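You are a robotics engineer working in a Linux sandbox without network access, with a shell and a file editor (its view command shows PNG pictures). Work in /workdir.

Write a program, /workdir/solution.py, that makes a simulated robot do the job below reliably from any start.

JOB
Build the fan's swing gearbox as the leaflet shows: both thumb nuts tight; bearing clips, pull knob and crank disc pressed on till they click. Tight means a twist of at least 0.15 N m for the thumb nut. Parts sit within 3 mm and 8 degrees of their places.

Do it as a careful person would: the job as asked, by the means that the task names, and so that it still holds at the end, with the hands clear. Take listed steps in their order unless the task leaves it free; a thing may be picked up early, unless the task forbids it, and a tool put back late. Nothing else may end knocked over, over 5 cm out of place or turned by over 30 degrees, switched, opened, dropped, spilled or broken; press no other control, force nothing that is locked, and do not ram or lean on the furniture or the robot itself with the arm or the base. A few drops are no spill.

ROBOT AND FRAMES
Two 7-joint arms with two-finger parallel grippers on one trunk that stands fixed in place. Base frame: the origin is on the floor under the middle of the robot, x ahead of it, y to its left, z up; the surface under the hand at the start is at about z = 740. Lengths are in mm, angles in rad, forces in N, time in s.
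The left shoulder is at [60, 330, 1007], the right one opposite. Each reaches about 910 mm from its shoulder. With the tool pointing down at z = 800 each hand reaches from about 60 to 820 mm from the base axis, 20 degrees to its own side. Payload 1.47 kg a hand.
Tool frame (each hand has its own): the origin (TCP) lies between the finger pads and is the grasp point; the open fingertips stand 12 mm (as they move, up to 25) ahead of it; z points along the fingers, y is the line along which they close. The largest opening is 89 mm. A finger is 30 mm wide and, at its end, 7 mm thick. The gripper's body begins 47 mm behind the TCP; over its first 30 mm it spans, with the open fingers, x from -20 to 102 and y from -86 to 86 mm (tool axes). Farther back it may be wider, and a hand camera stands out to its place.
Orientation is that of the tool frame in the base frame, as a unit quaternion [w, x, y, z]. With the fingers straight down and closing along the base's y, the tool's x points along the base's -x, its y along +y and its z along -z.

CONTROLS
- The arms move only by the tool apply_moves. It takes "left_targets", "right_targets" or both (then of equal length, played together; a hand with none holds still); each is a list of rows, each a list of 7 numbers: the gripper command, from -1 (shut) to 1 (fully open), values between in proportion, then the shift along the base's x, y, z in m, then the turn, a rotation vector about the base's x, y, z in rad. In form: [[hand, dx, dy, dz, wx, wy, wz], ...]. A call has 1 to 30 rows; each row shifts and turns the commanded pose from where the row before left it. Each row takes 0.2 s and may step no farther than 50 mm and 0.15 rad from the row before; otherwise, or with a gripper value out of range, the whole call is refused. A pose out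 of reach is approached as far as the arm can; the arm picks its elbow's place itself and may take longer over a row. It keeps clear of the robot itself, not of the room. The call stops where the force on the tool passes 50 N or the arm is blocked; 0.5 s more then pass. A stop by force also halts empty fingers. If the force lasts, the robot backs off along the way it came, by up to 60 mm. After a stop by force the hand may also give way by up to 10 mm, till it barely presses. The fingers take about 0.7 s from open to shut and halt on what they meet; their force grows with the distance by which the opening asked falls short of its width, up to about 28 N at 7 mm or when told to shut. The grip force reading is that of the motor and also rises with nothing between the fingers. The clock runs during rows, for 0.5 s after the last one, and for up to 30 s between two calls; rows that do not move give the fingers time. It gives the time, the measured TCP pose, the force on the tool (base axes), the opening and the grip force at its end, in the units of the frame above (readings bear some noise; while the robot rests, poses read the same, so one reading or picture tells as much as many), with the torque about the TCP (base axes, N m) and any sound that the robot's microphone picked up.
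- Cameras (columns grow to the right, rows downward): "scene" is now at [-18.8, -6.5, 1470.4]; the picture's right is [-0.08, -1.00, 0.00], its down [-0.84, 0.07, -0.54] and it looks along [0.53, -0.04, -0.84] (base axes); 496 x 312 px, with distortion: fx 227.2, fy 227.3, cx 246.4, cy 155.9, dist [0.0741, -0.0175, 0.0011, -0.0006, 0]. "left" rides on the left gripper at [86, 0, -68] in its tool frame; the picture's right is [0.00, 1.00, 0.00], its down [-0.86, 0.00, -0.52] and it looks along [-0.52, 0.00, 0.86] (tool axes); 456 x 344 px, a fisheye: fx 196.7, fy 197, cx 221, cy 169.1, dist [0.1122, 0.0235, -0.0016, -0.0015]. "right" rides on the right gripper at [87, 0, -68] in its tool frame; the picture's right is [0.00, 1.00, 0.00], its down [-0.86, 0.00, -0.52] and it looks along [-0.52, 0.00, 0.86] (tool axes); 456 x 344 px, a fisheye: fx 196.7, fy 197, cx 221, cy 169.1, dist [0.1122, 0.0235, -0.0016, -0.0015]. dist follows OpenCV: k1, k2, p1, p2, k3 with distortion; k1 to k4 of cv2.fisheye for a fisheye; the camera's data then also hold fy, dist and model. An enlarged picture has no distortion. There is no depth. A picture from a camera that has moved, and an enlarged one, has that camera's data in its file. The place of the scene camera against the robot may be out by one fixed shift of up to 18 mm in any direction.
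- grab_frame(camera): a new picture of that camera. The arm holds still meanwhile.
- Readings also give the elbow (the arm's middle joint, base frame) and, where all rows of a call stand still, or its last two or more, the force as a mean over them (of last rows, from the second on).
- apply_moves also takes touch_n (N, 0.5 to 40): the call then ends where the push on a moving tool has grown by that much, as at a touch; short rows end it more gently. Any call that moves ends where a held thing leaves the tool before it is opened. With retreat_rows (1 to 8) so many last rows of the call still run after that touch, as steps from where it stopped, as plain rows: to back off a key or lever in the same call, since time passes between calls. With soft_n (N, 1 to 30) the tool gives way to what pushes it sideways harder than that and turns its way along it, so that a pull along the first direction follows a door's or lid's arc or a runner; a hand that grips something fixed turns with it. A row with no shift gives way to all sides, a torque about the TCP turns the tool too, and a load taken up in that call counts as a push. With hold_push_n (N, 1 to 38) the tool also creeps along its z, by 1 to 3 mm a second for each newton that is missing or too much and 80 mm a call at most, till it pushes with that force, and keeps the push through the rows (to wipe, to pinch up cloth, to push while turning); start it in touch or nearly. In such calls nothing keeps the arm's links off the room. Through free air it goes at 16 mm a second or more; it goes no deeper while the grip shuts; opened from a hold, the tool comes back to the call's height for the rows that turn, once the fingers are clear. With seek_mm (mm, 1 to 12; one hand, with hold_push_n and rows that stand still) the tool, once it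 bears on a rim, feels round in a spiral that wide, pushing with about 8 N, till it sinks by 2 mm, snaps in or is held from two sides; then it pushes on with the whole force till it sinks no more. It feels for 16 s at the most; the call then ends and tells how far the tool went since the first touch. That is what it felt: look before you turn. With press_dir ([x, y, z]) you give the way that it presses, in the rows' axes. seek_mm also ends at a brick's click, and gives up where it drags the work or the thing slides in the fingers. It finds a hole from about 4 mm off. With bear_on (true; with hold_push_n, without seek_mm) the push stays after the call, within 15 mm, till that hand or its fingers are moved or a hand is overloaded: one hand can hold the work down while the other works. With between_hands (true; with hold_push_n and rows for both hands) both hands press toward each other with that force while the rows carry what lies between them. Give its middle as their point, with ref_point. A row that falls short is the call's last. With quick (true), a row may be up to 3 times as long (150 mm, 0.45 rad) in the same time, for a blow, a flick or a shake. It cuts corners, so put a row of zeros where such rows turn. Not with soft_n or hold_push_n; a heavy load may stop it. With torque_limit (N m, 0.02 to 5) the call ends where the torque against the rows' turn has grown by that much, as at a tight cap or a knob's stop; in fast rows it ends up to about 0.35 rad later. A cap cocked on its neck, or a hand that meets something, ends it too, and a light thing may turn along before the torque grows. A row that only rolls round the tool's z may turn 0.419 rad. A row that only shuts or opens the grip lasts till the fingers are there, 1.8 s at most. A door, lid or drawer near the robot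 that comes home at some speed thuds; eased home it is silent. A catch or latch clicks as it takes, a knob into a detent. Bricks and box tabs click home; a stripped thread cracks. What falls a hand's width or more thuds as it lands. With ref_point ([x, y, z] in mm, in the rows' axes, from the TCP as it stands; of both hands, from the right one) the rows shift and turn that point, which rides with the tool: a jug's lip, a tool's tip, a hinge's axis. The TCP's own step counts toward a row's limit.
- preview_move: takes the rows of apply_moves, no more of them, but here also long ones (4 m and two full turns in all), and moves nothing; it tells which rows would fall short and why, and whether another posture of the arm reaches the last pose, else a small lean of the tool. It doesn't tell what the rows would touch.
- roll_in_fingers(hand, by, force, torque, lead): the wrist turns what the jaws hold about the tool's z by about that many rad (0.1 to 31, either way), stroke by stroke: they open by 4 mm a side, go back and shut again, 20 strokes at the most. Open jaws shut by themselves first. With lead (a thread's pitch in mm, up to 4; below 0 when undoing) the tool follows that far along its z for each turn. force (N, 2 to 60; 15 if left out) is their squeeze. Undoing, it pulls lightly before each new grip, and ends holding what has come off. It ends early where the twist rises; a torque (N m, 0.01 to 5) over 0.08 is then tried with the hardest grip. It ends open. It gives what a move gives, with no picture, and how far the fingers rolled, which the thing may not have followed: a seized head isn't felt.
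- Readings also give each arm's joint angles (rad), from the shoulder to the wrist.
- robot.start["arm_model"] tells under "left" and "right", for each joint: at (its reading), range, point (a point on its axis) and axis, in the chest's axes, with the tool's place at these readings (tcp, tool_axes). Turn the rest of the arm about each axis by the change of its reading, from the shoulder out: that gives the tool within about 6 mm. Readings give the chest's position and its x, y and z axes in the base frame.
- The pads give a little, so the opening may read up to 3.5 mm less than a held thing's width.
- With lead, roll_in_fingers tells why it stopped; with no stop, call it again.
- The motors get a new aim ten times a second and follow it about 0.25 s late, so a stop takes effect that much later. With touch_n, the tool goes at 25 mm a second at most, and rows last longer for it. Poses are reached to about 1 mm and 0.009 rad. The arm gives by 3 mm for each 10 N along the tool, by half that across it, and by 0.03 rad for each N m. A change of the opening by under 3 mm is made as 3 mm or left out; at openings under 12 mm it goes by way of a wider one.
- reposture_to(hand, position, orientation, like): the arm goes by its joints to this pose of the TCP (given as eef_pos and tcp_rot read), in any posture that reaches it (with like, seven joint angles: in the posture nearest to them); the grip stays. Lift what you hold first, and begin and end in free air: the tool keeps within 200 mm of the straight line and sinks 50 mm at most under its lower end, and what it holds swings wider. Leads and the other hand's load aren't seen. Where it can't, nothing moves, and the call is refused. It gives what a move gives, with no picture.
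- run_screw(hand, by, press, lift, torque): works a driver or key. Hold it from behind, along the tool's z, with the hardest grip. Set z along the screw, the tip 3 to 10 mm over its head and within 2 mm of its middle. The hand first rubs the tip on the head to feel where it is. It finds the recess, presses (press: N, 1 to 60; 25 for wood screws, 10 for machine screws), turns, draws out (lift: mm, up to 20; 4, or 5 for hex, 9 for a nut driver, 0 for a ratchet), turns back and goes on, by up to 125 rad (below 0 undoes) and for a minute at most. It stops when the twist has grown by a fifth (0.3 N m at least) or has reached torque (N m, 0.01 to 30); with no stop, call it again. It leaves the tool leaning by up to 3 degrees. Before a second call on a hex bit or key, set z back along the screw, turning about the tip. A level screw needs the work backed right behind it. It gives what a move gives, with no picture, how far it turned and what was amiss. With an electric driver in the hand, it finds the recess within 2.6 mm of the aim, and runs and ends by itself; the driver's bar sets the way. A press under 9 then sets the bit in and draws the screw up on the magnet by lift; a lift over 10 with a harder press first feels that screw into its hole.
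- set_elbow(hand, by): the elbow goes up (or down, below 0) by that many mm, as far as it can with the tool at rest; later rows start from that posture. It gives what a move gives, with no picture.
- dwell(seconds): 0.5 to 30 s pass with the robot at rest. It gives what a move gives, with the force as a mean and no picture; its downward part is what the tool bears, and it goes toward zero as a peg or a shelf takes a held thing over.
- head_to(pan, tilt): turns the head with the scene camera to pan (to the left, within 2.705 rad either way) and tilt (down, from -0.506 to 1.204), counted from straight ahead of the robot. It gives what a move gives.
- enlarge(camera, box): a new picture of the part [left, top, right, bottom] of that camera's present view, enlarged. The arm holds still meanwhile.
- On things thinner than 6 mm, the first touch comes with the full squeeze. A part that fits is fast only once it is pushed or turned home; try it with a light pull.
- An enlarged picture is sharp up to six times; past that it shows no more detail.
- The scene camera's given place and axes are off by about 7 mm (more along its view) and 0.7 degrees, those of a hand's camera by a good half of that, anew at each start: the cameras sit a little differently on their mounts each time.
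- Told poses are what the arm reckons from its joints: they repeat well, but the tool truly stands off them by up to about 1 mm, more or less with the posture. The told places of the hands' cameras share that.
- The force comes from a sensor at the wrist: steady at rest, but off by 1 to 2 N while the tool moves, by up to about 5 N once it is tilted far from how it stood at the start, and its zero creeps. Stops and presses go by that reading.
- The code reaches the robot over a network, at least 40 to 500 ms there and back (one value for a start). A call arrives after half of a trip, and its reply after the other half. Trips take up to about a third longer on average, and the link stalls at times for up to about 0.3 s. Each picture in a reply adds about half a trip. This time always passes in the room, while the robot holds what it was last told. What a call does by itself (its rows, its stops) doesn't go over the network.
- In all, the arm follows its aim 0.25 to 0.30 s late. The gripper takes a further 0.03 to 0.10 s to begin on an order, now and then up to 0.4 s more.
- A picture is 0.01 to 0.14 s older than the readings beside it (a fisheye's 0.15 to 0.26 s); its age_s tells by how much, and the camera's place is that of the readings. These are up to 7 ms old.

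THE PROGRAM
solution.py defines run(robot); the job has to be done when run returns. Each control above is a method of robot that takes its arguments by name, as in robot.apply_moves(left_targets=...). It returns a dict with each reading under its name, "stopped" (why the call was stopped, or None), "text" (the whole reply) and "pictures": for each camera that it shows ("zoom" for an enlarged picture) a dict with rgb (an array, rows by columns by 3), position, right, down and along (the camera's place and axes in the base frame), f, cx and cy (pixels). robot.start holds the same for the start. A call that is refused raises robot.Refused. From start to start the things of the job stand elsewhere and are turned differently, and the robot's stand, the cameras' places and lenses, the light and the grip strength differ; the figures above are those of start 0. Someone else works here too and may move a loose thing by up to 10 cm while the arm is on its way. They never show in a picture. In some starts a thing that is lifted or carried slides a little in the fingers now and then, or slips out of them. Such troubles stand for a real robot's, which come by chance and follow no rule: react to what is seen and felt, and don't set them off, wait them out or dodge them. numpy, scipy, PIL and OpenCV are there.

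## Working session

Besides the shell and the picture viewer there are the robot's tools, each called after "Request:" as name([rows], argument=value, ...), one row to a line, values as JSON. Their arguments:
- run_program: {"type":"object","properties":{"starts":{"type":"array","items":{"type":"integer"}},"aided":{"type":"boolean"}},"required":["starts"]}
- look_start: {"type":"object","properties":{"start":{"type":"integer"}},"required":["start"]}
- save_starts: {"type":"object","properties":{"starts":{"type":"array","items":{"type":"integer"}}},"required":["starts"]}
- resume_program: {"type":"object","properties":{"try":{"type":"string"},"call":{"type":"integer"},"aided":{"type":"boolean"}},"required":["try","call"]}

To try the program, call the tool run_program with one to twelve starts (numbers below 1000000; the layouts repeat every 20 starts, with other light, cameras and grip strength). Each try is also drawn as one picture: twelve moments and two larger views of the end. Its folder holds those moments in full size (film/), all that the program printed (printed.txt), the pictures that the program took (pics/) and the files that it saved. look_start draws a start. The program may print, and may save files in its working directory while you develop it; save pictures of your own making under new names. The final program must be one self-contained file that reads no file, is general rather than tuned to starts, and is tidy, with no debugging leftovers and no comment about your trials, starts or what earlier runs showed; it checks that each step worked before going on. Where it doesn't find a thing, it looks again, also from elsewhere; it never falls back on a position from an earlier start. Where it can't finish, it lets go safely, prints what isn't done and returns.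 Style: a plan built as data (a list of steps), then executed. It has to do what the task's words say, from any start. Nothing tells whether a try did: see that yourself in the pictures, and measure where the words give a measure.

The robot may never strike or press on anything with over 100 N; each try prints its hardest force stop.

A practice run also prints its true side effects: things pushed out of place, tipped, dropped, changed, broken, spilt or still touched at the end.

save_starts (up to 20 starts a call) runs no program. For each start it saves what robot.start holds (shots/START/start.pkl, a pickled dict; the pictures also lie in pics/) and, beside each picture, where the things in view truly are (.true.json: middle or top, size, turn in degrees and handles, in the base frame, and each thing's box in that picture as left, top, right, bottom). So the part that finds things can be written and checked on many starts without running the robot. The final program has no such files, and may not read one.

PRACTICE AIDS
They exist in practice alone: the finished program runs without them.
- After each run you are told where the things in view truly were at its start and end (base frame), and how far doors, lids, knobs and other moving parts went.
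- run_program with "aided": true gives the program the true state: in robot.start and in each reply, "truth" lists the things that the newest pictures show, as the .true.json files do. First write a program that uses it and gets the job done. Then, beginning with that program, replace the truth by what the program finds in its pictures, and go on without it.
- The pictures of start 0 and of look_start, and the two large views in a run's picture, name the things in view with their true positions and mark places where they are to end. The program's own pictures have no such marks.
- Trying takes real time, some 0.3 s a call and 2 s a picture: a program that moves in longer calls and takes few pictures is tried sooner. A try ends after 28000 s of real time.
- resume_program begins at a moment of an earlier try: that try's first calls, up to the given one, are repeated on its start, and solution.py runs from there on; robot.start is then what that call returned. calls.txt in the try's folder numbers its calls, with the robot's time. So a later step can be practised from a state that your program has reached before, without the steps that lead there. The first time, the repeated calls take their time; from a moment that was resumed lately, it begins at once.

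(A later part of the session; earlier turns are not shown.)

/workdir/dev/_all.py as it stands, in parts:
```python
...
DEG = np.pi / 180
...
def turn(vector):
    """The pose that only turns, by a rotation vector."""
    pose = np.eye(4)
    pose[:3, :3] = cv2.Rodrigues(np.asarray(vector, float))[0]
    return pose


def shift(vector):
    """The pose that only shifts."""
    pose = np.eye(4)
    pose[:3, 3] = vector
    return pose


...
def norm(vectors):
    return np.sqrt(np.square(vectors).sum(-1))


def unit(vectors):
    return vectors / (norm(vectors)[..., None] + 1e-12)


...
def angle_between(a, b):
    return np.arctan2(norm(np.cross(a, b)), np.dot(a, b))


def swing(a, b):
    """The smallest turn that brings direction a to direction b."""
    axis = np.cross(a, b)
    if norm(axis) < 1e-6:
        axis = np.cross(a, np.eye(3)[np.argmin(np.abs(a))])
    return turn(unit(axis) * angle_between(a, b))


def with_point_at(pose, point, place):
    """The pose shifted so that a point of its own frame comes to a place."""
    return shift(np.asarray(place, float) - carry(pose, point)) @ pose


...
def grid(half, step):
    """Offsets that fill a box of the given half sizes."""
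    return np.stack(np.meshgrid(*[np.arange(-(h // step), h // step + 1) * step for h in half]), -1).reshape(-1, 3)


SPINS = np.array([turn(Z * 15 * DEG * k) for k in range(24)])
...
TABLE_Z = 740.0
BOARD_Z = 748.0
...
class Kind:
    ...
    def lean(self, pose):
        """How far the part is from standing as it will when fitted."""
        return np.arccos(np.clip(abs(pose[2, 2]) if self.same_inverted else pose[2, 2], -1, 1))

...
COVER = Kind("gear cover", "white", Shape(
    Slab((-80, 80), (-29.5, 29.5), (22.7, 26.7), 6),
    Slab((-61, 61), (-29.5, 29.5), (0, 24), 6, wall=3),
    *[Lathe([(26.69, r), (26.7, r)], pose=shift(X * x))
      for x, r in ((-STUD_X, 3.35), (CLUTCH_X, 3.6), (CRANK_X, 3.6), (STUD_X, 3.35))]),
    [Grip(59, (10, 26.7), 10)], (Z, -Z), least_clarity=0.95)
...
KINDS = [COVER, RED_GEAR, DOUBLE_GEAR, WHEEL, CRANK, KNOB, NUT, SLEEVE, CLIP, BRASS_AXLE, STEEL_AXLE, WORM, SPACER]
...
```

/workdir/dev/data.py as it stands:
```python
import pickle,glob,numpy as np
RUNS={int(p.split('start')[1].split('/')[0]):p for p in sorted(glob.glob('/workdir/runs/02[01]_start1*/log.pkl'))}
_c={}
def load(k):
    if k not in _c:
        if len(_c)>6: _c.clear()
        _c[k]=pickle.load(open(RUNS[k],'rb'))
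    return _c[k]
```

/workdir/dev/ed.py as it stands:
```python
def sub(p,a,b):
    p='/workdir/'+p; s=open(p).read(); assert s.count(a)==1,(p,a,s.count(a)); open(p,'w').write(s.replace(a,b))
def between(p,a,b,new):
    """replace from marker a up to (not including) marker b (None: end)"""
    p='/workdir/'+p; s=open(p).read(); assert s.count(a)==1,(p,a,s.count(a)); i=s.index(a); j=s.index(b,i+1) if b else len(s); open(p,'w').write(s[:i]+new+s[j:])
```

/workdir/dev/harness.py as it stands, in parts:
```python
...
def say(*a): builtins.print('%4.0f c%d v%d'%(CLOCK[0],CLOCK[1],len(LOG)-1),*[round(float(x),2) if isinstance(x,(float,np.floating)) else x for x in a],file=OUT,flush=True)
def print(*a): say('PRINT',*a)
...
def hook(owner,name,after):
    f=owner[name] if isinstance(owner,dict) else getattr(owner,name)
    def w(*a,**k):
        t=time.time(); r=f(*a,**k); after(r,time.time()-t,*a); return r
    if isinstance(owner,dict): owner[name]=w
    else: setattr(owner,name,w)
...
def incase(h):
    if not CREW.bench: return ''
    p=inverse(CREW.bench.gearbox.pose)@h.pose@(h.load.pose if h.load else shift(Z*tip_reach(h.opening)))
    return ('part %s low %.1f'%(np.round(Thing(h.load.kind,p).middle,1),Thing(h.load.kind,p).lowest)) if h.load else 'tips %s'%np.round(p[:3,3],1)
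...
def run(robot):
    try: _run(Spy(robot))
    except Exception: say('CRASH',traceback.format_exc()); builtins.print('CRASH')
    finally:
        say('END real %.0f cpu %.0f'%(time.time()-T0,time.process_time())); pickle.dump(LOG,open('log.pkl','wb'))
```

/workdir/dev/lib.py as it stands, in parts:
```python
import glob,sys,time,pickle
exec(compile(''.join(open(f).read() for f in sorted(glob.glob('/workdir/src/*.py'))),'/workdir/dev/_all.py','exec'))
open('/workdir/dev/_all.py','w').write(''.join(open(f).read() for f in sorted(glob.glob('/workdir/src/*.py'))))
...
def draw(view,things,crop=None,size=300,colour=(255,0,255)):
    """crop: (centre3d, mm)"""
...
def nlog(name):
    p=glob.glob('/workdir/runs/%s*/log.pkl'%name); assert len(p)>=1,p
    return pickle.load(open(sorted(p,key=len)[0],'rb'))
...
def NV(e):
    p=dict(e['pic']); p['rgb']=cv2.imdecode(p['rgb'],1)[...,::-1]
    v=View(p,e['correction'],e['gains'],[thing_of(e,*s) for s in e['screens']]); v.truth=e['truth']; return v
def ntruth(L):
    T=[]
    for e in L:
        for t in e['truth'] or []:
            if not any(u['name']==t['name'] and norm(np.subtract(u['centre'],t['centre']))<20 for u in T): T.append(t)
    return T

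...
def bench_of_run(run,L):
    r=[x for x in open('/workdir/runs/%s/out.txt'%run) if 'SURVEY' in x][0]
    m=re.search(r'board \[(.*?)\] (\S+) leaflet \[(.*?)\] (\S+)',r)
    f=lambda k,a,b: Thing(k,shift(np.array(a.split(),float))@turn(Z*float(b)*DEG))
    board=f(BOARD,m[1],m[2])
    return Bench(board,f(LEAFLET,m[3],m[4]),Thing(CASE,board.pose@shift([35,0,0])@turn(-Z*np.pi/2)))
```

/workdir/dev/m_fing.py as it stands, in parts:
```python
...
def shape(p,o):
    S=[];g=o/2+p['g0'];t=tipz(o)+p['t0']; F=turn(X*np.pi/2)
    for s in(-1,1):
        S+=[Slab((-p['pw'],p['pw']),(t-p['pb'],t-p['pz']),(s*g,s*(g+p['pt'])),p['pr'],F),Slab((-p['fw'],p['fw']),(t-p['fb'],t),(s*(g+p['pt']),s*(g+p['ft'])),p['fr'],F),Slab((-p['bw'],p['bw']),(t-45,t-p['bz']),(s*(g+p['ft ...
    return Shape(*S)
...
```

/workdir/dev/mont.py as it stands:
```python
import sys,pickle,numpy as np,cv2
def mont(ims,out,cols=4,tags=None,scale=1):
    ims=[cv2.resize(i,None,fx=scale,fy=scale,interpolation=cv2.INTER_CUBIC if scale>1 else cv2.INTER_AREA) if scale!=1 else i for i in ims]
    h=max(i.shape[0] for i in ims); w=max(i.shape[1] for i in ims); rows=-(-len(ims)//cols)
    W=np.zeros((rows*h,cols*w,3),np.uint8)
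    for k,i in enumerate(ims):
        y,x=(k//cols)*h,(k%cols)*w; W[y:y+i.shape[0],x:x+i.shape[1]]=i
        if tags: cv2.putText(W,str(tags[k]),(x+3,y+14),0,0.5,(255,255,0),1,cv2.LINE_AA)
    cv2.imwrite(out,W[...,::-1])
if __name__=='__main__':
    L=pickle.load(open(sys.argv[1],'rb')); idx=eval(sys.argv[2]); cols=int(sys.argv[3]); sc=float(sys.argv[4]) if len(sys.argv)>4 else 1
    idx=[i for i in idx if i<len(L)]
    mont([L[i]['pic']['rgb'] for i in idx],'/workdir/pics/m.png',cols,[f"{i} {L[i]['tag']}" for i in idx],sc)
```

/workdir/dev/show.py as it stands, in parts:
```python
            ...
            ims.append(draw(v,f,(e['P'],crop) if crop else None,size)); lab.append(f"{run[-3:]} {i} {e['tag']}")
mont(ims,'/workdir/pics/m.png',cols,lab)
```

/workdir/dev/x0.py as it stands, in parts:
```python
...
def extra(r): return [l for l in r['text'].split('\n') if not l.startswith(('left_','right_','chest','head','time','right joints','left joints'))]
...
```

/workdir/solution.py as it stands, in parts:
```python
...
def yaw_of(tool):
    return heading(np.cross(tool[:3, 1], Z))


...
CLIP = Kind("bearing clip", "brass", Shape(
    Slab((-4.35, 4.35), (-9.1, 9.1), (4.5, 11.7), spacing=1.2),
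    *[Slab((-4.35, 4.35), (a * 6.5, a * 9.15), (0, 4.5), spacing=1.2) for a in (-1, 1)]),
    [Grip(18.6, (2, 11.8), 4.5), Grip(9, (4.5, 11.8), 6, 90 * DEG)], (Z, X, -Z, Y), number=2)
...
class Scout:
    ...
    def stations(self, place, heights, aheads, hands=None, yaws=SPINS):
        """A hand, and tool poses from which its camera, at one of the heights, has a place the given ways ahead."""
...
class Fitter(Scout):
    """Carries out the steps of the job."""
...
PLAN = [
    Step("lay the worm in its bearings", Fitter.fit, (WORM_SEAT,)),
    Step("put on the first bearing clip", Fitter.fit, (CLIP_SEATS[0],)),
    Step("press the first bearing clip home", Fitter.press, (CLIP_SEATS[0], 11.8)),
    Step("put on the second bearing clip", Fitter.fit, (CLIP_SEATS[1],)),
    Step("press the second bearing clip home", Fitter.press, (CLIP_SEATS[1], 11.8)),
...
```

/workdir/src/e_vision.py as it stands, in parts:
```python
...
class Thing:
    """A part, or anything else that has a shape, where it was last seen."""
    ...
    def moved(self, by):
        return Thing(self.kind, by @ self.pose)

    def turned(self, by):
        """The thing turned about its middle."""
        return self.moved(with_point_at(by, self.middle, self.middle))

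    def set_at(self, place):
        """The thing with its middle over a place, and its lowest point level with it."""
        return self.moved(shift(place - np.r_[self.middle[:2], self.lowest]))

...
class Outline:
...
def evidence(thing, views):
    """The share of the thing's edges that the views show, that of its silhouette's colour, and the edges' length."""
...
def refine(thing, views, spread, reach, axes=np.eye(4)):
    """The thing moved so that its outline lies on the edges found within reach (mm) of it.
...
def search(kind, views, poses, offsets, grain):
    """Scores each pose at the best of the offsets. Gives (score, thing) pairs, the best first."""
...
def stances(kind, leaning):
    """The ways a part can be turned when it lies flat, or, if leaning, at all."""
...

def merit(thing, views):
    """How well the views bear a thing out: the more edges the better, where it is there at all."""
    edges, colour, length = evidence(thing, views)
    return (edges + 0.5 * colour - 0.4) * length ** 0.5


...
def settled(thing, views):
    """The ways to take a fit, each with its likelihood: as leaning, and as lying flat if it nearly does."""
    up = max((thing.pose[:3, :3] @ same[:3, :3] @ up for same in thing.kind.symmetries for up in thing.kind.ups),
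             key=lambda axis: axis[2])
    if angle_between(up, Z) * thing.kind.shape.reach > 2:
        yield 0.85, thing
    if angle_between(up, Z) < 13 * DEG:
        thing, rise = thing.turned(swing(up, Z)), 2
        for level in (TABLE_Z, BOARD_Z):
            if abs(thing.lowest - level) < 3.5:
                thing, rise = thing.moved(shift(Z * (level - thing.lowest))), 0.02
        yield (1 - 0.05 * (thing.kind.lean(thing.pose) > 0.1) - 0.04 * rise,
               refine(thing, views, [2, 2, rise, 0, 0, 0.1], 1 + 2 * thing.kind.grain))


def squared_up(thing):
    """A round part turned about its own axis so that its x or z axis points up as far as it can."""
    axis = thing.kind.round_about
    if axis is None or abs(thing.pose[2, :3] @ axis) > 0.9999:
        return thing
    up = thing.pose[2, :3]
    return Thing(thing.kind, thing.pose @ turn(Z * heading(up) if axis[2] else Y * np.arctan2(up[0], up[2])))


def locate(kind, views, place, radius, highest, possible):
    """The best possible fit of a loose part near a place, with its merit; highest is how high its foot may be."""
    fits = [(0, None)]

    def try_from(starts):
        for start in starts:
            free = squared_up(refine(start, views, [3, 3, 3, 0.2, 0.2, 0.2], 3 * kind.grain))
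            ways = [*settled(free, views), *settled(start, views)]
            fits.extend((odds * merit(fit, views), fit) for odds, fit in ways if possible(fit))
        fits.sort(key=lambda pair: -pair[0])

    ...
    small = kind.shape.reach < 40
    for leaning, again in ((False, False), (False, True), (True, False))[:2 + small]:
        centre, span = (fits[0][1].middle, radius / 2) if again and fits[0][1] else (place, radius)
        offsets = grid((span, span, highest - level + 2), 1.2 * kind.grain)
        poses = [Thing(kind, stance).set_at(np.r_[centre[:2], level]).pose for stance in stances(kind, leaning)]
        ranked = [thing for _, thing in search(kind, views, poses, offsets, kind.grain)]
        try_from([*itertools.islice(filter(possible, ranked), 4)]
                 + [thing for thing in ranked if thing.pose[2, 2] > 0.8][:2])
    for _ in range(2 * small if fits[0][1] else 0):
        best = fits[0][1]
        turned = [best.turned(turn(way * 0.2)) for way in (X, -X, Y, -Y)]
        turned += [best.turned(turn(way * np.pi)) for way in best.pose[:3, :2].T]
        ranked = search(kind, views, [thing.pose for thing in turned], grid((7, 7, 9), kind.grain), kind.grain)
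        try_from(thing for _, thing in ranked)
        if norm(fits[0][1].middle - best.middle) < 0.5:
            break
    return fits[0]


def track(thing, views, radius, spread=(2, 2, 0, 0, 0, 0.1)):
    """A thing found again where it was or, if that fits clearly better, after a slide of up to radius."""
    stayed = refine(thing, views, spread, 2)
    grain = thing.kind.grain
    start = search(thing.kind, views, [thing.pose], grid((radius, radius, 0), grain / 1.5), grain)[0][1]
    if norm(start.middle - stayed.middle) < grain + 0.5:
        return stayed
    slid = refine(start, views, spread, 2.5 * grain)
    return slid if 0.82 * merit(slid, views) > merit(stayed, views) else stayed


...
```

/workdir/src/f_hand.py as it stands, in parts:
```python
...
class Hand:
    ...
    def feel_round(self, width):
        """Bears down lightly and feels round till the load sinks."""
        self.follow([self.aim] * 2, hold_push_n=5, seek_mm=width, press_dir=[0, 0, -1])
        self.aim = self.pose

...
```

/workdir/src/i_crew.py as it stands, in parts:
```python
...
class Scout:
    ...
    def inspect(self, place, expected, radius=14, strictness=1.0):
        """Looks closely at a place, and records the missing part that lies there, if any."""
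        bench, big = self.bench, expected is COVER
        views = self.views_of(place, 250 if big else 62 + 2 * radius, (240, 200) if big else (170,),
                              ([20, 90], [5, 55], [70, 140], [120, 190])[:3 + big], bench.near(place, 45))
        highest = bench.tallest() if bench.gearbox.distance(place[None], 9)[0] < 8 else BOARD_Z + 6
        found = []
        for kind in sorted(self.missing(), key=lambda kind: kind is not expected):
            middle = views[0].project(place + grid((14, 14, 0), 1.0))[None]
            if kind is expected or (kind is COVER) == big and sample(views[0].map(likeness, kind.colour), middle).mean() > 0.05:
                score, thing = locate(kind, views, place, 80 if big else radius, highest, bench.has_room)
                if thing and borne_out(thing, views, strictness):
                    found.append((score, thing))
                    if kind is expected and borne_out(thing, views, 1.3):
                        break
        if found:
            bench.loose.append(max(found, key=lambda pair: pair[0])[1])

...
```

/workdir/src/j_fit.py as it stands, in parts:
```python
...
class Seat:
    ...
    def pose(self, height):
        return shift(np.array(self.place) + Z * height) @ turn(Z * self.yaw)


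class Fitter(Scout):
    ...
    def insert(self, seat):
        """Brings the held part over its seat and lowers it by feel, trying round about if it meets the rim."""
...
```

```bash
cd /workdir && cat > dev/t_one.py <<'E'
"""t_one.py run:view:kind ..."""
import sys; sys.path.insert(0,'/workdir/dev')
import lib
from lib import *
ims=[]
for spec in sys.argv[1:]:
    run,i,kn=spec.split(':'); run=run.replace('s','_start'); i=int(i); L=nlog(run); B=bench_of_run(run,L)
    views=[NV(L[i-1]),NV(L[i])]; kind=[k for k in KINDS if kn in k.name][0]; e=L[i]
    t=min([t for v in views for t in v.truth if kn in t['name']],key=lambda t:norm(t['centre']-e['P']),default=dict(centre=e['P'],tilt=-1))
    seen=[]; m0=lib.merit
    def m(f,v): r=m0(f,v); seen.append((r,len(seen),f)); return r
    lib.merit=m
    sc,f=locate(kind,views,e['P'],80 if kind is COVER else (e['size']-62)/2,754,B.has_room); lib.merit=m0
    print(spec,'->',round(sc,1),t['centre'],t['tilt'],len(seen))
    for r,n,g in sorted(seen,key=lambda x:-x[0])[:7]: print('  ',n,round(r,1),(g.middle-t['centre']).round(1),'lean %.0f low %.1f'%(kind.lean(g.pose)/DEG,g.lowest),np.array(evidence(g,views)))
    ims+=[draw(v,fs,(e['P'],2.6*kind.shape.reach+10),260) for v in views for fs in ([],[f])]
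mont(ims,'/workdir/pics/m.png',4,['']*len(ims))
E
python3 dev/t_one.py 025s104:39:wheel 025s108:41:crank 025s108:37:yellow 025s112:146:steel\ axle
```

```text
025s104:39:wheel -> 8.1 [312.0, 233.0, 752.0] 16 31
   12 9.5 [ 2.2  2.1 -1.3] lean 146 low 739.7 [  0.55   0.63 414.18]
   24 9.5 [ 2.3  1.9 -0.7] lean 145 low 740.4 [  0.56   0.61 409.2 ]
   27 9.4 [-1.1 -0.8  4. ] lean 25 low 741.7 [  0.48   0.66 532.19]
   23 9.3 [ 2.2  2.1 -1.1] lean 146 low 739.9 [  0.55   0.61 414.55]
   25 9.3 [ 2.2  2.2 -0.8] lean 146 low 740.3 [  0.56   0.6  413.92]
   21 9.3 [ 2.3  2.1 -1. ] lean 145 low 740.1 [  0.55   0.61 414.65]
   29 9.1 [-1.8 -0.9  2.8] lean 30 low 739.7 [  0.48   0.63 532.3 ]
025s108:41:crank -> 12.6 [223.0, -263.0, 756.0] 31 49
   48 14.8 [ 3.7  0.4 -7.2] lean 147 low 739.3 [  0.73   0.77 432.17]
   28 14.8 [ 3.7  0.4 -7.3] lean 147 low 739.4 [  0.73   0.77 432.09]
   38 14.7 [ 3.7  0.4 -7.2] lean 147 low 739.4 [  0.73   0.76 432.21]
   42 14.7 [ 3.7  0.5 -7.2] lean 147 low 739.4 [  0.72   0.77 431.07]
   26 14.7 [ 3.7  0.4 -7.3] lean 147 low 739.3 [  0.73   0.77 429.01]
   40 14.7 [ 3.7  0.4 -7.2] lean 147 low 739.4 [  0.72   0.77 429.79]
   46 13.3 [-0.6  0.5 -0.5] lean 33 low 739.4 [  0.61   0.77 495.36]
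025s108:37:yellow -> 15.1 [258.0, 36.0, 760.0] 0 65
   53 16.4 [ 0.8 -1.   1.4] lean 0 low 749.5 [  0.67   0.82 581.27]
   44 16.2 [ 0.8 -1.   1.5] lean 0 low 749.6 [  0.67   0.8  583.45]
   35 14.3 [ 0.9 -1.   1.8] lean 180 low 749.9 [  0.59   0.81 579.44]
   39 14.1 [ 0.7 -0.6 -0.1] lean 0 low 748.0 [  0.61   0.74 583.31]
   56 14.1 [ 0.7 -0.6 -0.1] lean 0 low 748.0 [  0.61   0.74 583.31]
   13 14.0 [ 0.7 -0.6 -0.1] lean 0 low 748.0 [  0.61   0.73 583.31]
   19 14.0 [ 0.7 -0.6 -0.1] lean 0 low 748.0 [  0.61   0.73 583.31]
025s112:146:steel axle -> 7.1 [612.0, 265.0, 775.0] 0 67
   41 8.4 [ 0.5 -2.4  1.4] lean 5 low 749.4 [  0.85   0.61 121.96]
   58 8.3 [ 0.7 -3.   1.5] lean 7 low 749.4 [  0.85   0.63 117.92]
   1 7.0 [-0.1 -0.3  0. ] lean 0 low 748.0 [  0.76   0.48 134.42]
   12 7.0 [-0.1 -0.3  0. ] lean 0 low 748.0 [  0.76   0.48 134.42]
   20 7.0 [-0.1 -0.3  0. ] lean 0 low 748.0 [  0.76   0.48 134.42]
   29 7.0 [-0.1 -0.3  0. ] lean 0 low 748.0 [  0.76   0.48 134.42]
   14 7.0 [-0.1 -0.3  0. ] lean 0 low 748.0 [  0.76   0.48 134.42]
```

View /workdir/pics/m.png

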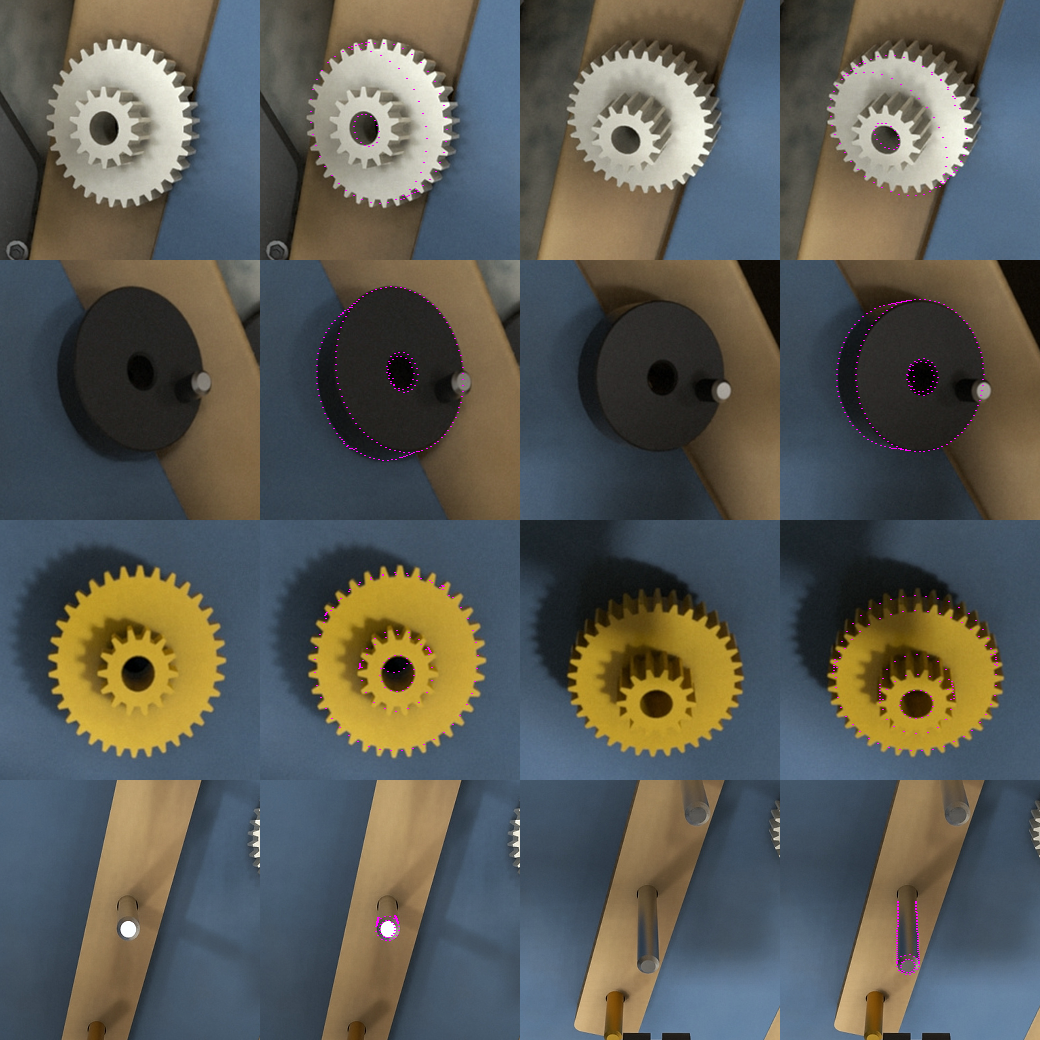

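```bash
cd /workdir && python3 - <<'E'
exec(open('/workdir/dev/ed.py').read())
between('src/e_vision.py','        best = fits[0][1]\n','    return fits[0]\n','''        before, best = fits[0]
        try_from(sorted(lookalikes(best), key=lambda thing: -merit(thing, views))[:6])
        if fits[0][0] < 1.02 * before:
            break
''')
sub('src/e_vision.py','range(2 * small if','range(3 * small if')
sub('src/e_vision.py','def locate(','''def lookalikes(thing):
    """Poses in which a part has its top face at about the same place: tipped a little, spun, or turned over."""
    upmost = np.abs(thing.pose[2, :3]).argmax()
    up = thing.pose[:3, upmost] * np.sign(thing.pose[2, upmost])
    top = thing.middle + up * np.ptp(thing.kind.shape.box[:, upmost]) / 2
    turns = [way * angle for way in unit(grid((1, 1, 0), 1)) for angle in (0.15, 0.3)]
    turns += [up * angle for angle in np.arange(10, 360, 10) * DEG if thing.kind.round_about is None]
    for start in (thing, thing.turned(turn(thing.pose[:3, upmost - 1] * np.pi))):
        for vector in turns:
            yield start.moved(with_point_at(turn(vector), top, top))


def locate(''')
between('src/e_vision.py','    if angle_between(up, Z) * thing.kind.shape.reach > 2:','def squared_up','''    if angle_between(up, Z) * thing.kind.shape.reach > 2:
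        yield 0.85 - 0.08 * (thing.kind.lean(thing.pose) > 100 * DEG), thing
    if angle_between(up, Z) < 13 * DEG:
        thing, rise = thing.turned(swing(up, Z)), 2
        level = min((TABLE_Z, BOARD_Z), key=lambda z: abs(thing.lowest - z))
        if thing.lowest < level + 5:
            thing, rise = thing.moved(shift(Z * (level - thing.lowest))), 0.02
        thing = refine(thing, views, [2, 2, rise, 0, 0, 0.1], 1 + 2 * thing.kind.grain)
        if rise < 1 or thing.lowest > level + 4:
            yield 1 - 0.05 * (thing.kind.lean(thing.pose) > 0.1) - 0.04 * rise, thing


''')
E
python3 dev/t_one.py 025s104:39:wheel 025s104:124:wheel 025s104:188:wheel 025s108:41:crank 025s108:37:yellow | awk 'NR%8>=1 && NR%8<=4'
```

```text
025s104:39:wheel -> 8.0 [312.0, 233.0, 752.0] 16 73
   13 9.5 [ 2.2  2.1 -1.3] lean 146 low 739.7 [  0.55   0.63 414.18]
   12 9.1 [0.1 1.1 2.4] lean 12 low 742.9 [  0.51   0.54 580.73]
   26 9.0 [ 1.1  1.8 -3.4] lean 171 low 739.1 [  0.49   0.67 442.72]
025s104:124:wheel -> 11.9 [312.0, 233.0, 752.0] 16 125
   70 14.0 [-0.2  0.5  1.1] lean 16 low 740.7 [  0.65   0.66 571.49]
   85 14.0 [-0.2  0.5  1.1] lean 16 low 740.7 [  0.65   0.66 571.49]
   86 14.0 [-0.2  0.5  1.1] lean 16 low 740.7 [  0.65   0.66 571.49]
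025s104:188:wheel -> 10.1 [312.0, 233.0, 752.0] 16 125
   113 11.9 [-0.4  0.4  0.5] lean 14 low 740.6 [  0.65   0.5  557.41]
   115 11.9 [-0.4  0.4  0.5] lean 14 low 740.6 [  0.65   0.5  557.41]
   73 11.9 [-0.4  0.5  0.6] lean 14 low 740.6 [  0.65   0.5  559.54]
025s108:41:crank -> 11.4 [223.0, -263.0, 756.0] 31 154
   82 14.8 [ 3.7  0.4 -7.3] lean 147 low 739.4 [  0.73   0.77 436.61]
   145 14.8 [ 3.7  0.4 -7.3] lean 147 low 739.4 [  0.73   0.77 436.61]
   80 14.8 [ 3.7  0.4 -7.3] lean 147 low 739.4 [  0.73   0.77 431.43]
025s108:37:yellow -> 14.0 [258.0, 36.0, 760.0] 0 82
   13 14.0 [ 0.7 -0.6 -0.1] lean 0 low 748.0 [  0.61   0.73 583.31]
   19 14.0 [ 0.7 -0.6 -0.1] lean 0 low 748.0 [  0.61   0.73 583.31]
   40 14.0 [ 0.7 -0.6 -0.1] lean 0 low 748.0 [  0.61   0.73 583.31]
```

```bash
cd /workdir && sed -i "s/for r,n,g in sorted(seen,key=lambda x:-x\[0\])\[:7\]/for r,n,g in [x for x in sorted(seen,key=lambda x:-x[0]) if kind.lean(x[2].pose)<float(__import__('os').environ.get('LEAN',9))][:7]/" dev/t_one.py && sed -i "s/^    ims+=/    if 'LEAN' in __import__('os').environ: f=max([x for x in seen if kind.lean(x[2].pose)<1],key=lambda x:x[0])[2]\n    ims+=/" dev/t_one.py && LEAN=1 python3 dev/t_one.py 025s104:39:wheel 025s108:41:crank
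```

```text
025s104:39:wheel -> 8.0 [312.0, 233.0, 752.0] 16 73
   12 9.1 [0.1 1.1 2.4] lean 12 low 742.9 [  0.51   0.54 580.73]
   18 8.9 [-2.7  0.7  5.1] lean 36 low 741.1 [  0.45   0.65 544.73]
   20 8.9 [-2.7  0.7  5.1] lean 36 low 741.1 [  0.45   0.65 544.73]
   19 7.2 [-2.5  0.9  3.2] lean 37 low 739.1 [  0.41   0.6  534.42]
   21 7.2 [-2.5  0.9  3.2] lean 37 low 739.1 [  0.41   0.6  534.42]
   46 6.7 [ 0.2 -0.4 -3.4] lean 9 low 737.9 [  0.44   0.48 548.67]
   40 6.0 [ 1.1  0.  -3.4] lean 9 low 737.9 [  0.42   0.46 570.98]
025s108:41:crank -> 11.4 [223.0, -263.0, 756.0] 31 154
   34 13.3 [-0.6  0.5 -0.5] lean 32 low 739.5 [  0.61   0.77 496.77]
   35 7.8 [-0.3  0.9 -2.1] lean 25 low 739.1 [  0.43   0.63 499.02]
   36 7.8 [ 1.1 -0.5 -0.1] lean 19 low 742.2 [  0.4    0.72 462.32]
   3 7.3 [1.6 0.2 0.9] lean 0 low 748.0 [  0.39   0.71 461.43]
   12 7.3 [1.6 0.2 0.9] lean 0 low 748.0 [  0.39   0.71 461.43]
   16 7.3 [1.6 0.2 0.9] lean 0 low 748.0 [  0.38   0.71 460.34]
   24 7.3 [1.6 0.2 0.9] lean 0 low 748.0 [  0.38   0.71 460.34]
```

View /workdir/pics/m.png

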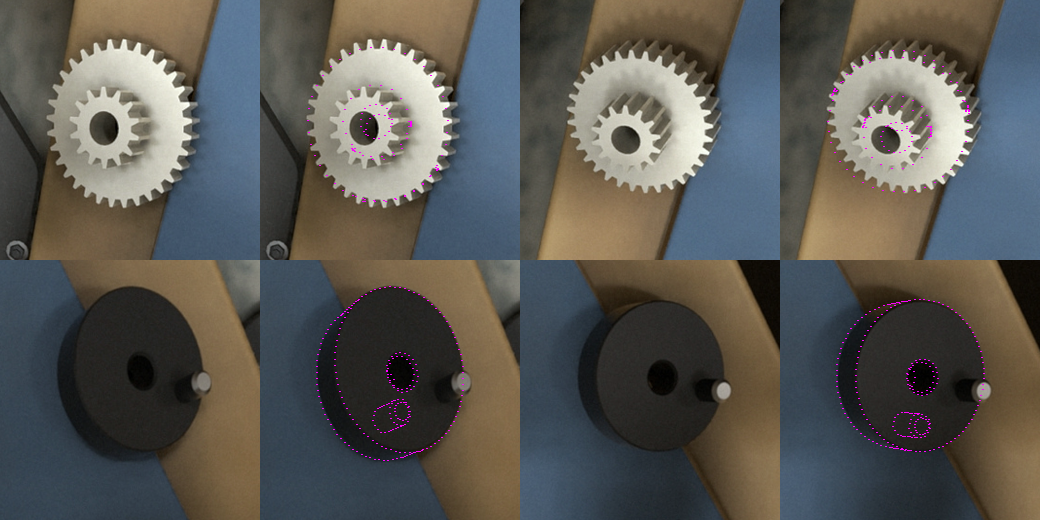

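```bash
cd /workdir && python3 - <<'E'
exec(open('/workdir/dev/ed.py').read())
between('src/e_vision.py','def lookalikes(','def track(','''def lookalikes(thing):
    """Poses in which a part has its top at the same place, but is tipped a little or spun."""
    upmost = np.abs(thing.pose[2, :3]).argmax()
    up = thing.pose[:3, upmost] * np.sign(thing.pose[2, upmost])
    top = thing.middle + up * np.ptp(thing.kind.shape.box[:, upmost]) / 2
    turns = [way * angle for way in unit(grid((1, 1, 0), 1)) for angle in (0.1, 0.25)]
    turns += [up * angle for angle in np.arange(8, 360, 8) * DEG if thing.kind.round_about is None]
    return [thing.moved(with_point_at(turn(vector), top, top)) for vector in turns]


def locate(kind, views, place, radius, highest, possible):
    """The best possible fit of a loose part near a place, with its score; highest is how high its foot may be."""
    best = {}

    def try_from(starts):
        for start in starts:
            free = squared_up(refine(start, views, [3, 3, 3, 0.2, 0.2, 0.2], 3 * kind.grain))
            for odds, fit in [*settled(free, views), *settled(start, views)]:
                sort = odds < 0.86, round(kind.lean(fit.pose) / (90 * DEG) - 0.15)
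                if possible(fit):
                    best[sort] = highest_scoring([best.get(sort, (0, None)), (odds * merit(fit, views), fit)])
        return highest_scoring(best.values())

    level = (TABLE_Z + highest) / 2
    small = kind.shape.reach < 40
    score, thing = 0, None
    for leaning, again in ((False, False), (False, True), (True, False))[:2 + small]:
        centre, span = (thing.middle, radius / 2) if again and thing else (place, radius)
        offsets = grid((span, span, highest - level + 2), 1.2 * kind.grain)
        poses = [Thing(kind, stance).set_at(np.r_[centre[:2], level]).pose for stance in stances(kind, leaning)]
        ranked = [start for _, start in search(kind, views, poses, offsets, kind.grain)]
        score, thing = try_from([*itertools.islice(filter(possible, ranked), 4)]
                                + [start for start in ranked if start.pose[2, 2] > 0.7][:3])
    tried = []
    for sort in list(best) * 3 * small:
        if best[sort][0] > max(0.65 * score, 3) and best[sort][1] not in tried:
            tried.append(best[sort][1])
            score, thing = try_from(sorted(lookalikes(tried[-1]), key=lambda start: -merit(start, views))[:4])
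    return score, thing


''')
sub('src/e_vision.py','def merit(','''def highest_scoring(pairs):
    return max(pairs, key=lambda pair: pair[0], default=(0, None))


def merit(''')
sub('src/i_crew.py','max(found, key=lambda pair: pair[0])[1]','highest_scoring(found)[1]')
E
python3 dev/t_one.py 025s104:39:wheel 025s104:124:wheel 025s104:188:wheel 025s108:41:crank 025s108:37:yellow | awk 'NR%8>=1 && NR%8<=2'
cat > dev/extra.py <<'E'
NUM=int(round(abs(0)))
def variant(robot):
    import pickle as pk
    return int(re.findall(r'start(\d+)',os.getcwd())[-1]) if re.findall(r'start(\d+)',os.getcwd()) else int(abs(robot.start['left_eef_pos'][0])*10)
_rng=np.random.default_rng(1)
def setup(robot):
    n=variant(robot); say('VARIANT',n,n%4)
    if n%2==0: PLAN[:]=PLAN[6:8]+PLAN[13:]
    else:
        del PLAN[13:]
        if n%4==1: Fitter.rub=lambda s,seat: s.hand.feel_round(3)
        _cl0=Fitter.check_load; _ins=Fitter.insert
        def cl(s):
            _cl0(s); s.ncl=getattr(s,'ncl',9)+1
            if s.ncl==2:
                a=_rng.uniform(0,6.28); r=1.0 if s.hand.load.kind is CLIP else 2.0; e=np.array([np.cos(a),np.sin(a),0])*r
                s.hand.load=s.hand.load.moved(shift(e@s.hand.pose[:3,:3])); say('INJECT true-minus-believed (case)',-e@s.bench.gearbox.pose[:3,:3])
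        def ins(s,seat): s.ncl=0; _ins(s,seat)
        Fitter.check_load=cl; Fitter.insert=ins
    hook(Fitter,'rub',lambda r,t,s,seat: say('  RUBBED',incase(s.hand),s.hand.force))
E
sed -i 's/    try: _run(Spy(robot))/    try: setup(robot); _run(Spy(robot))/; s/^#EXTRA/def setup(robot): pass/' dev/harness.py
cat > dev/build.sh <<'E'
#!/bin/bash
# build.sh [clean|extra]
cd /workdir; cat src/*.py > solution.py
[ "$1" = clean ] || cat dev/harness.py >> solution.py
[ "$1" = extra ] && cat dev/extra.py >> solution.py
python3 -m py_compile solution.py
E
dev/build.sh extra; tail -c 300 dev/harness.py
```

```text
)
def setup(robot): pass
_run=run
def run(robot):
    try: setup(robot); _run(Spy(robot))
    except Exception: say('CRASH',traceback.format_exc()); builtins.print('CRASH')
    finally:
        say('END real %.0f cpu %.0f'%(time.time()-T0,time.process_time())); pickle.dump(LOG,open('log.pkl','wb'))Traceback (most recent call last):
  File "/workdir/dev/t_one.py", line 13, in <module>
    sc,f=locate(kind,views,e['P'],80 if kind is COVER else (e['size']-62)/2,754,B.has_room); lib.merit=m0
         ~~~~~~^^^^^^^^^^^^^^^^^^^^^^^^^^^^^^^^^^^^^^^^^^^^^^^^^^^^^^^^^^^^^^^^^^^^^^^^^^^^
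  File "/workdir/dev/_all.py", line 868, in locate
    for sort in list(best) * 3 * small:
                ~~~~~~~~~~~~~~~^~~~~~~
TypeError: can't multiply sequence by non-int of type 'numpy.bool'
```

```bash
cd /workdir && sed -i 's/for sort in list(best) \* 3 \* small:/for sort in list(best) * 3 if small else ():/' src/e_vision.py && python3 dev/t_one.py 025s104:39:wheel 025s104:124:wheel 025s104:188:wheel 025s108:41:crank 025s108:37:yellow | awk 'NR%8>=1 && NR%8<=2'; dev/build.sh extra; grep -n -B2 "^NUM" solution.py | cut -c1-80
cat > /tmp/t19.py <<'E'
import sys; sys.path.insert(0,'/workdir/dev')
from lib import *
run='025_start119'; L=nlog(run); B=bench_of_run(run,L)
class R: start=pickle.load(open('/workdir/shots/19/start.pkl','rb'))
s=Fitter(R); s.bench=B
c=[t for t in ntruth(L) if 'cover' in t['name']][0]; print(c, B.leaflet.pose[:3,3], B.board.pose[:3,3])
for d in (0,30,60):
    t0=time.time()
    h,P=s.stations(np.array(c['centre'])+X*d,(240,200),([20, 90], [5, 55], [70, 140], [120, 190])); print(h.side,[(p[:3,3],yaw_of(p)/DEG) for p in P],time.time()-t0)
E
python3 /tmp/t19.py
```

```text
025s104:39:wheel -> 8.2 [312.0, 233.0, 752.0] 16 236
   13 9.5 [ 2.2  2.1 -1.3] lean 146 low 739.7 [  0.55   0.63 414.18]
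025s104:124:wheel -> 11.6 [312.0, 233.0, 752.0] 16 216
   214 13.6 [-0.2  0.5  1.1] lean 16 low 740.7 [  0.65   0.63 571.42]
025s104:188:wheel -> 10.1 [312.0, 233.0, 752.0] 16 109
   81 11.8 [-0.5  0.4  0.4] lean 14 low 740.5 [  0.65   0.5  557.44]
025s108:41:crank -> 13.6 [223.0, -263.0, 756.0] 31 394
   246 16.0 [-0.5  0.5 -0.4] lean 32 low 739.5 [  0.74   0.77 483.65]
025s108:37:yellow -> 14.1 [258.0, 36.0, 760.0] 0 164
   161 14.1 [ 0.7 -0.6 -0.1] lean 0 low 748.0 [  0.62   0.74 583.31]
2081-    finally:
2082-        say('END real %.0f cpu %.0f'%(time.time()-T0,time.process_time()));
2083:NUM=int(round(abs(0)))
{'name': 'gear cover', 'centre': [765.0, -69.0, 761.0], 'size': [160.0, 59.0, 27.0], 'yaw': -100.0, 'tilt': 0, 'foot_top_z': [748.0, 775.0]} [853.93  15.78 740.  ] [602.8   -1.19 748.  ]
left [(array([623.13,  42.73, 933.7 ]), np.float64(-150.00000000000003)), (array([683.75,  77.73, 933.7 ]), np.float64(-150.00000000000003))] 0.34692835807800293
left [(array([629.04,   2.21, 933.7 ]), np.float64(-135.00000000000006)), (array([678.54,  51.7 , 933.7 ]), np.float64(-135.00000000000006))] 0.3907463550567627
right [(array([ 712.32, -211.19,  934.3 ]), np.float64(-60.00000000000004)), (array([ 677.32, -150.56,  934.3 ]), np.float64(-60.00000000000004))] 0.38915562629699707
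```

```bash
cd /workdir && python3 - <<'E'
exec(open('/workdir/dev/ed.py').read())
sub('src/e_vision.py','''    return [thing.moved(with_point_at(turn(vector), top, top)) for vector in turns]''','''    moves = [with_point_at(turn(vector), top, top) for vector in turns]
    moves += [shift(unit(top - eye) * way) @ move for way in (-2, 2, 4) for move in moves[:18:2]]
    return [thing.moved(move) for move in moves]''')
sub('src/e_vision.py','def lookalikes(thing):\n    """Poses in which a part has its top at the same place, but is tipped a little or spun."""','def lookalikes(thing, eye):\n    """Poses in which a part shows its top at the same place, but is tipped a little, spun, or farther or nearer."""')
sub('src/e_vision.py','''            score, thing = try_from(sorted(lookalikes(tried[-1]), key=lambda start: -merit(start, views))[:4])''','''            others = lookalikes(tried[-1], np.mean([view.eye for view in views], 0))
            score, thing = try_from(sorted(others, key=lambda start: -merit(start, views))[:4])''')
E
python3 dev/t_one.py 025s104:39:wheel 025s104:124:wheel 025s104:188:wheel  | awk 'NR%8>=1 && NR%8<=2'; dev/build.sh extra
```

```text
025s104:39:wheel -> 8.2 [312.0, 233.0, 752.0] 16 452
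   13 9.5 [ 2.2  2.1 -1.3] lean 146 low 739.7 [  0.55   0.63 414.18]
025s104:124:wheel -> 9.1 [312.0, 233.0, 752.0] 16 409
   134 10.8 [-0.2  1.4  2. ] lean 18 low 741.2 [  0.5    0.67 594.66]
025s104:188:wheel -> 10.1 [312.0, 233.0, 752.0] 16 243
   186 11.9 [-0.4  0.4  0.5] lean 14 low 740.5 [  0.65   0.51 557.45]
```

```bash
cd /workdir && python3 - <<'E'
exec(open('/workdir/dev/ed.py').read())
sub('src/e_vision.py','def try_from(starts):','def try_from(starts, reach=3 * kind.grain):')
sub('src/e_vision.py','[3, 3, 3, 0.2, 0.2, 0.2], 3 * kind.grain))','[3, 3, 3, 0.2, 0.2, 0.2], reach))')
sub('src/e_vision.py','-merit(start, views))[:4])','-merit(start, views))[:4], 1.5)')
sub('dev/t_one.py',"t['tilt'],len(seen))","t['tilt'],len(seen),'WIN',(f.middle-t['centre']).round(1),kind.lean(f.pose)/DEG,np.array(evidence(f,views)))")
E
python3 dev/t_one.py 025s104:39:wheel 025s104:124:wheel 025s104:188:wheel  | awk 'NR%8>=1 && NR%8<=1'
```

```text
025s104:39:wheel -> 8.2 [312.0, 233.0, 752.0] 16 510 WIN [ 0.2  0.9 -3.5] 179.99999879258172 [  0.51   0.61 435.12]
025s104:124:wheel -> 9.2 [312.0, 233.0, 752.0] 16 358 WIN [0.3 0.9 2. ] 12.500646979552064 [  0.51   0.68 581.12]
025s104:188:wheel -> 10.1 [312.0, 233.0, 752.0] 16 190 WIN [-0.4  0.4  0.5] 13.660403867067261 [  0.65   0.5  559.5 ]
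```

```bash
cd /workdir && python3 - <<'E'
exec(open('/workdir/dev/ed.py').read())
between('src/e_vision.py','def lookalikes(','def locate(','''def lookalikes(thing):
    """Poses in which a part looks much the same: tipped a little about its top or its lower half, or spun."""
    upmost = np.abs(thing.pose[2, :3]).argmax()
    up = thing.pose[:3, upmost] * np.sign(thing.pose[2, upmost])
    top, low = thing.middle + np.outer([0.5, -0.2], up) * np.ptp(thing.kind.shape.box[:, upmost])
    turns = [(way * angle, pivot) for way in SPINS[::3, :3, 0] for angle in (0.08, 0.2) for pivot in (top, low)]
    turns += [(up * angle, top) for angle in np.arange(0, 360, 8) * DEG if thing.kind.round_about is None]
    return [thing.moved(with_point_at(turn(vector), pivot, pivot)) for vector, pivot in turns]


''')
sub('src/e_vision.py','''            others = lookalikes(tried[-1], np.mean([view.eye for view in views], 0))
            score, thing = try_from(sorted(others, key''','''            score, thing = try_from(sorted(lookalikes(tried[-1]), key''')
E
python3 dev/t_one.py 025s104:39:wheel 025s104:124:wheel 025s104:188:wheel 025s108:41:crank | awk 'NR%8>=1 && NR%8<=1'; dev/build.sh extra
```

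```text
025s104:39:wheel -> 11.3 [312.0, 233.0, 752.0] 16 308 WIN [-0.1  0.5  1. ] 16.179539954652626 [  0.66   0.61 567.61]
025s104:124:wheel -> 11.6 [312.0, 233.0, 752.0] 16 322 WIN [-0.2  0.5  1.1] 15.55612023849518 [  0.65   0.63 573.52]
025s104:188:wheel -> 10.2 [312.0, 233.0, 752.0] 16 194 WIN [-0.4  0.4  0.5] 13.681064385813997 [  0.65   0.51 557.45]
025s108:41:crank -> 13.6 [223.0, -263.0, 756.0] 31 469 WIN [-0.6  0.5 -0.5] 32.38036105324141 [  0.74   0.77 483.6 ]
```

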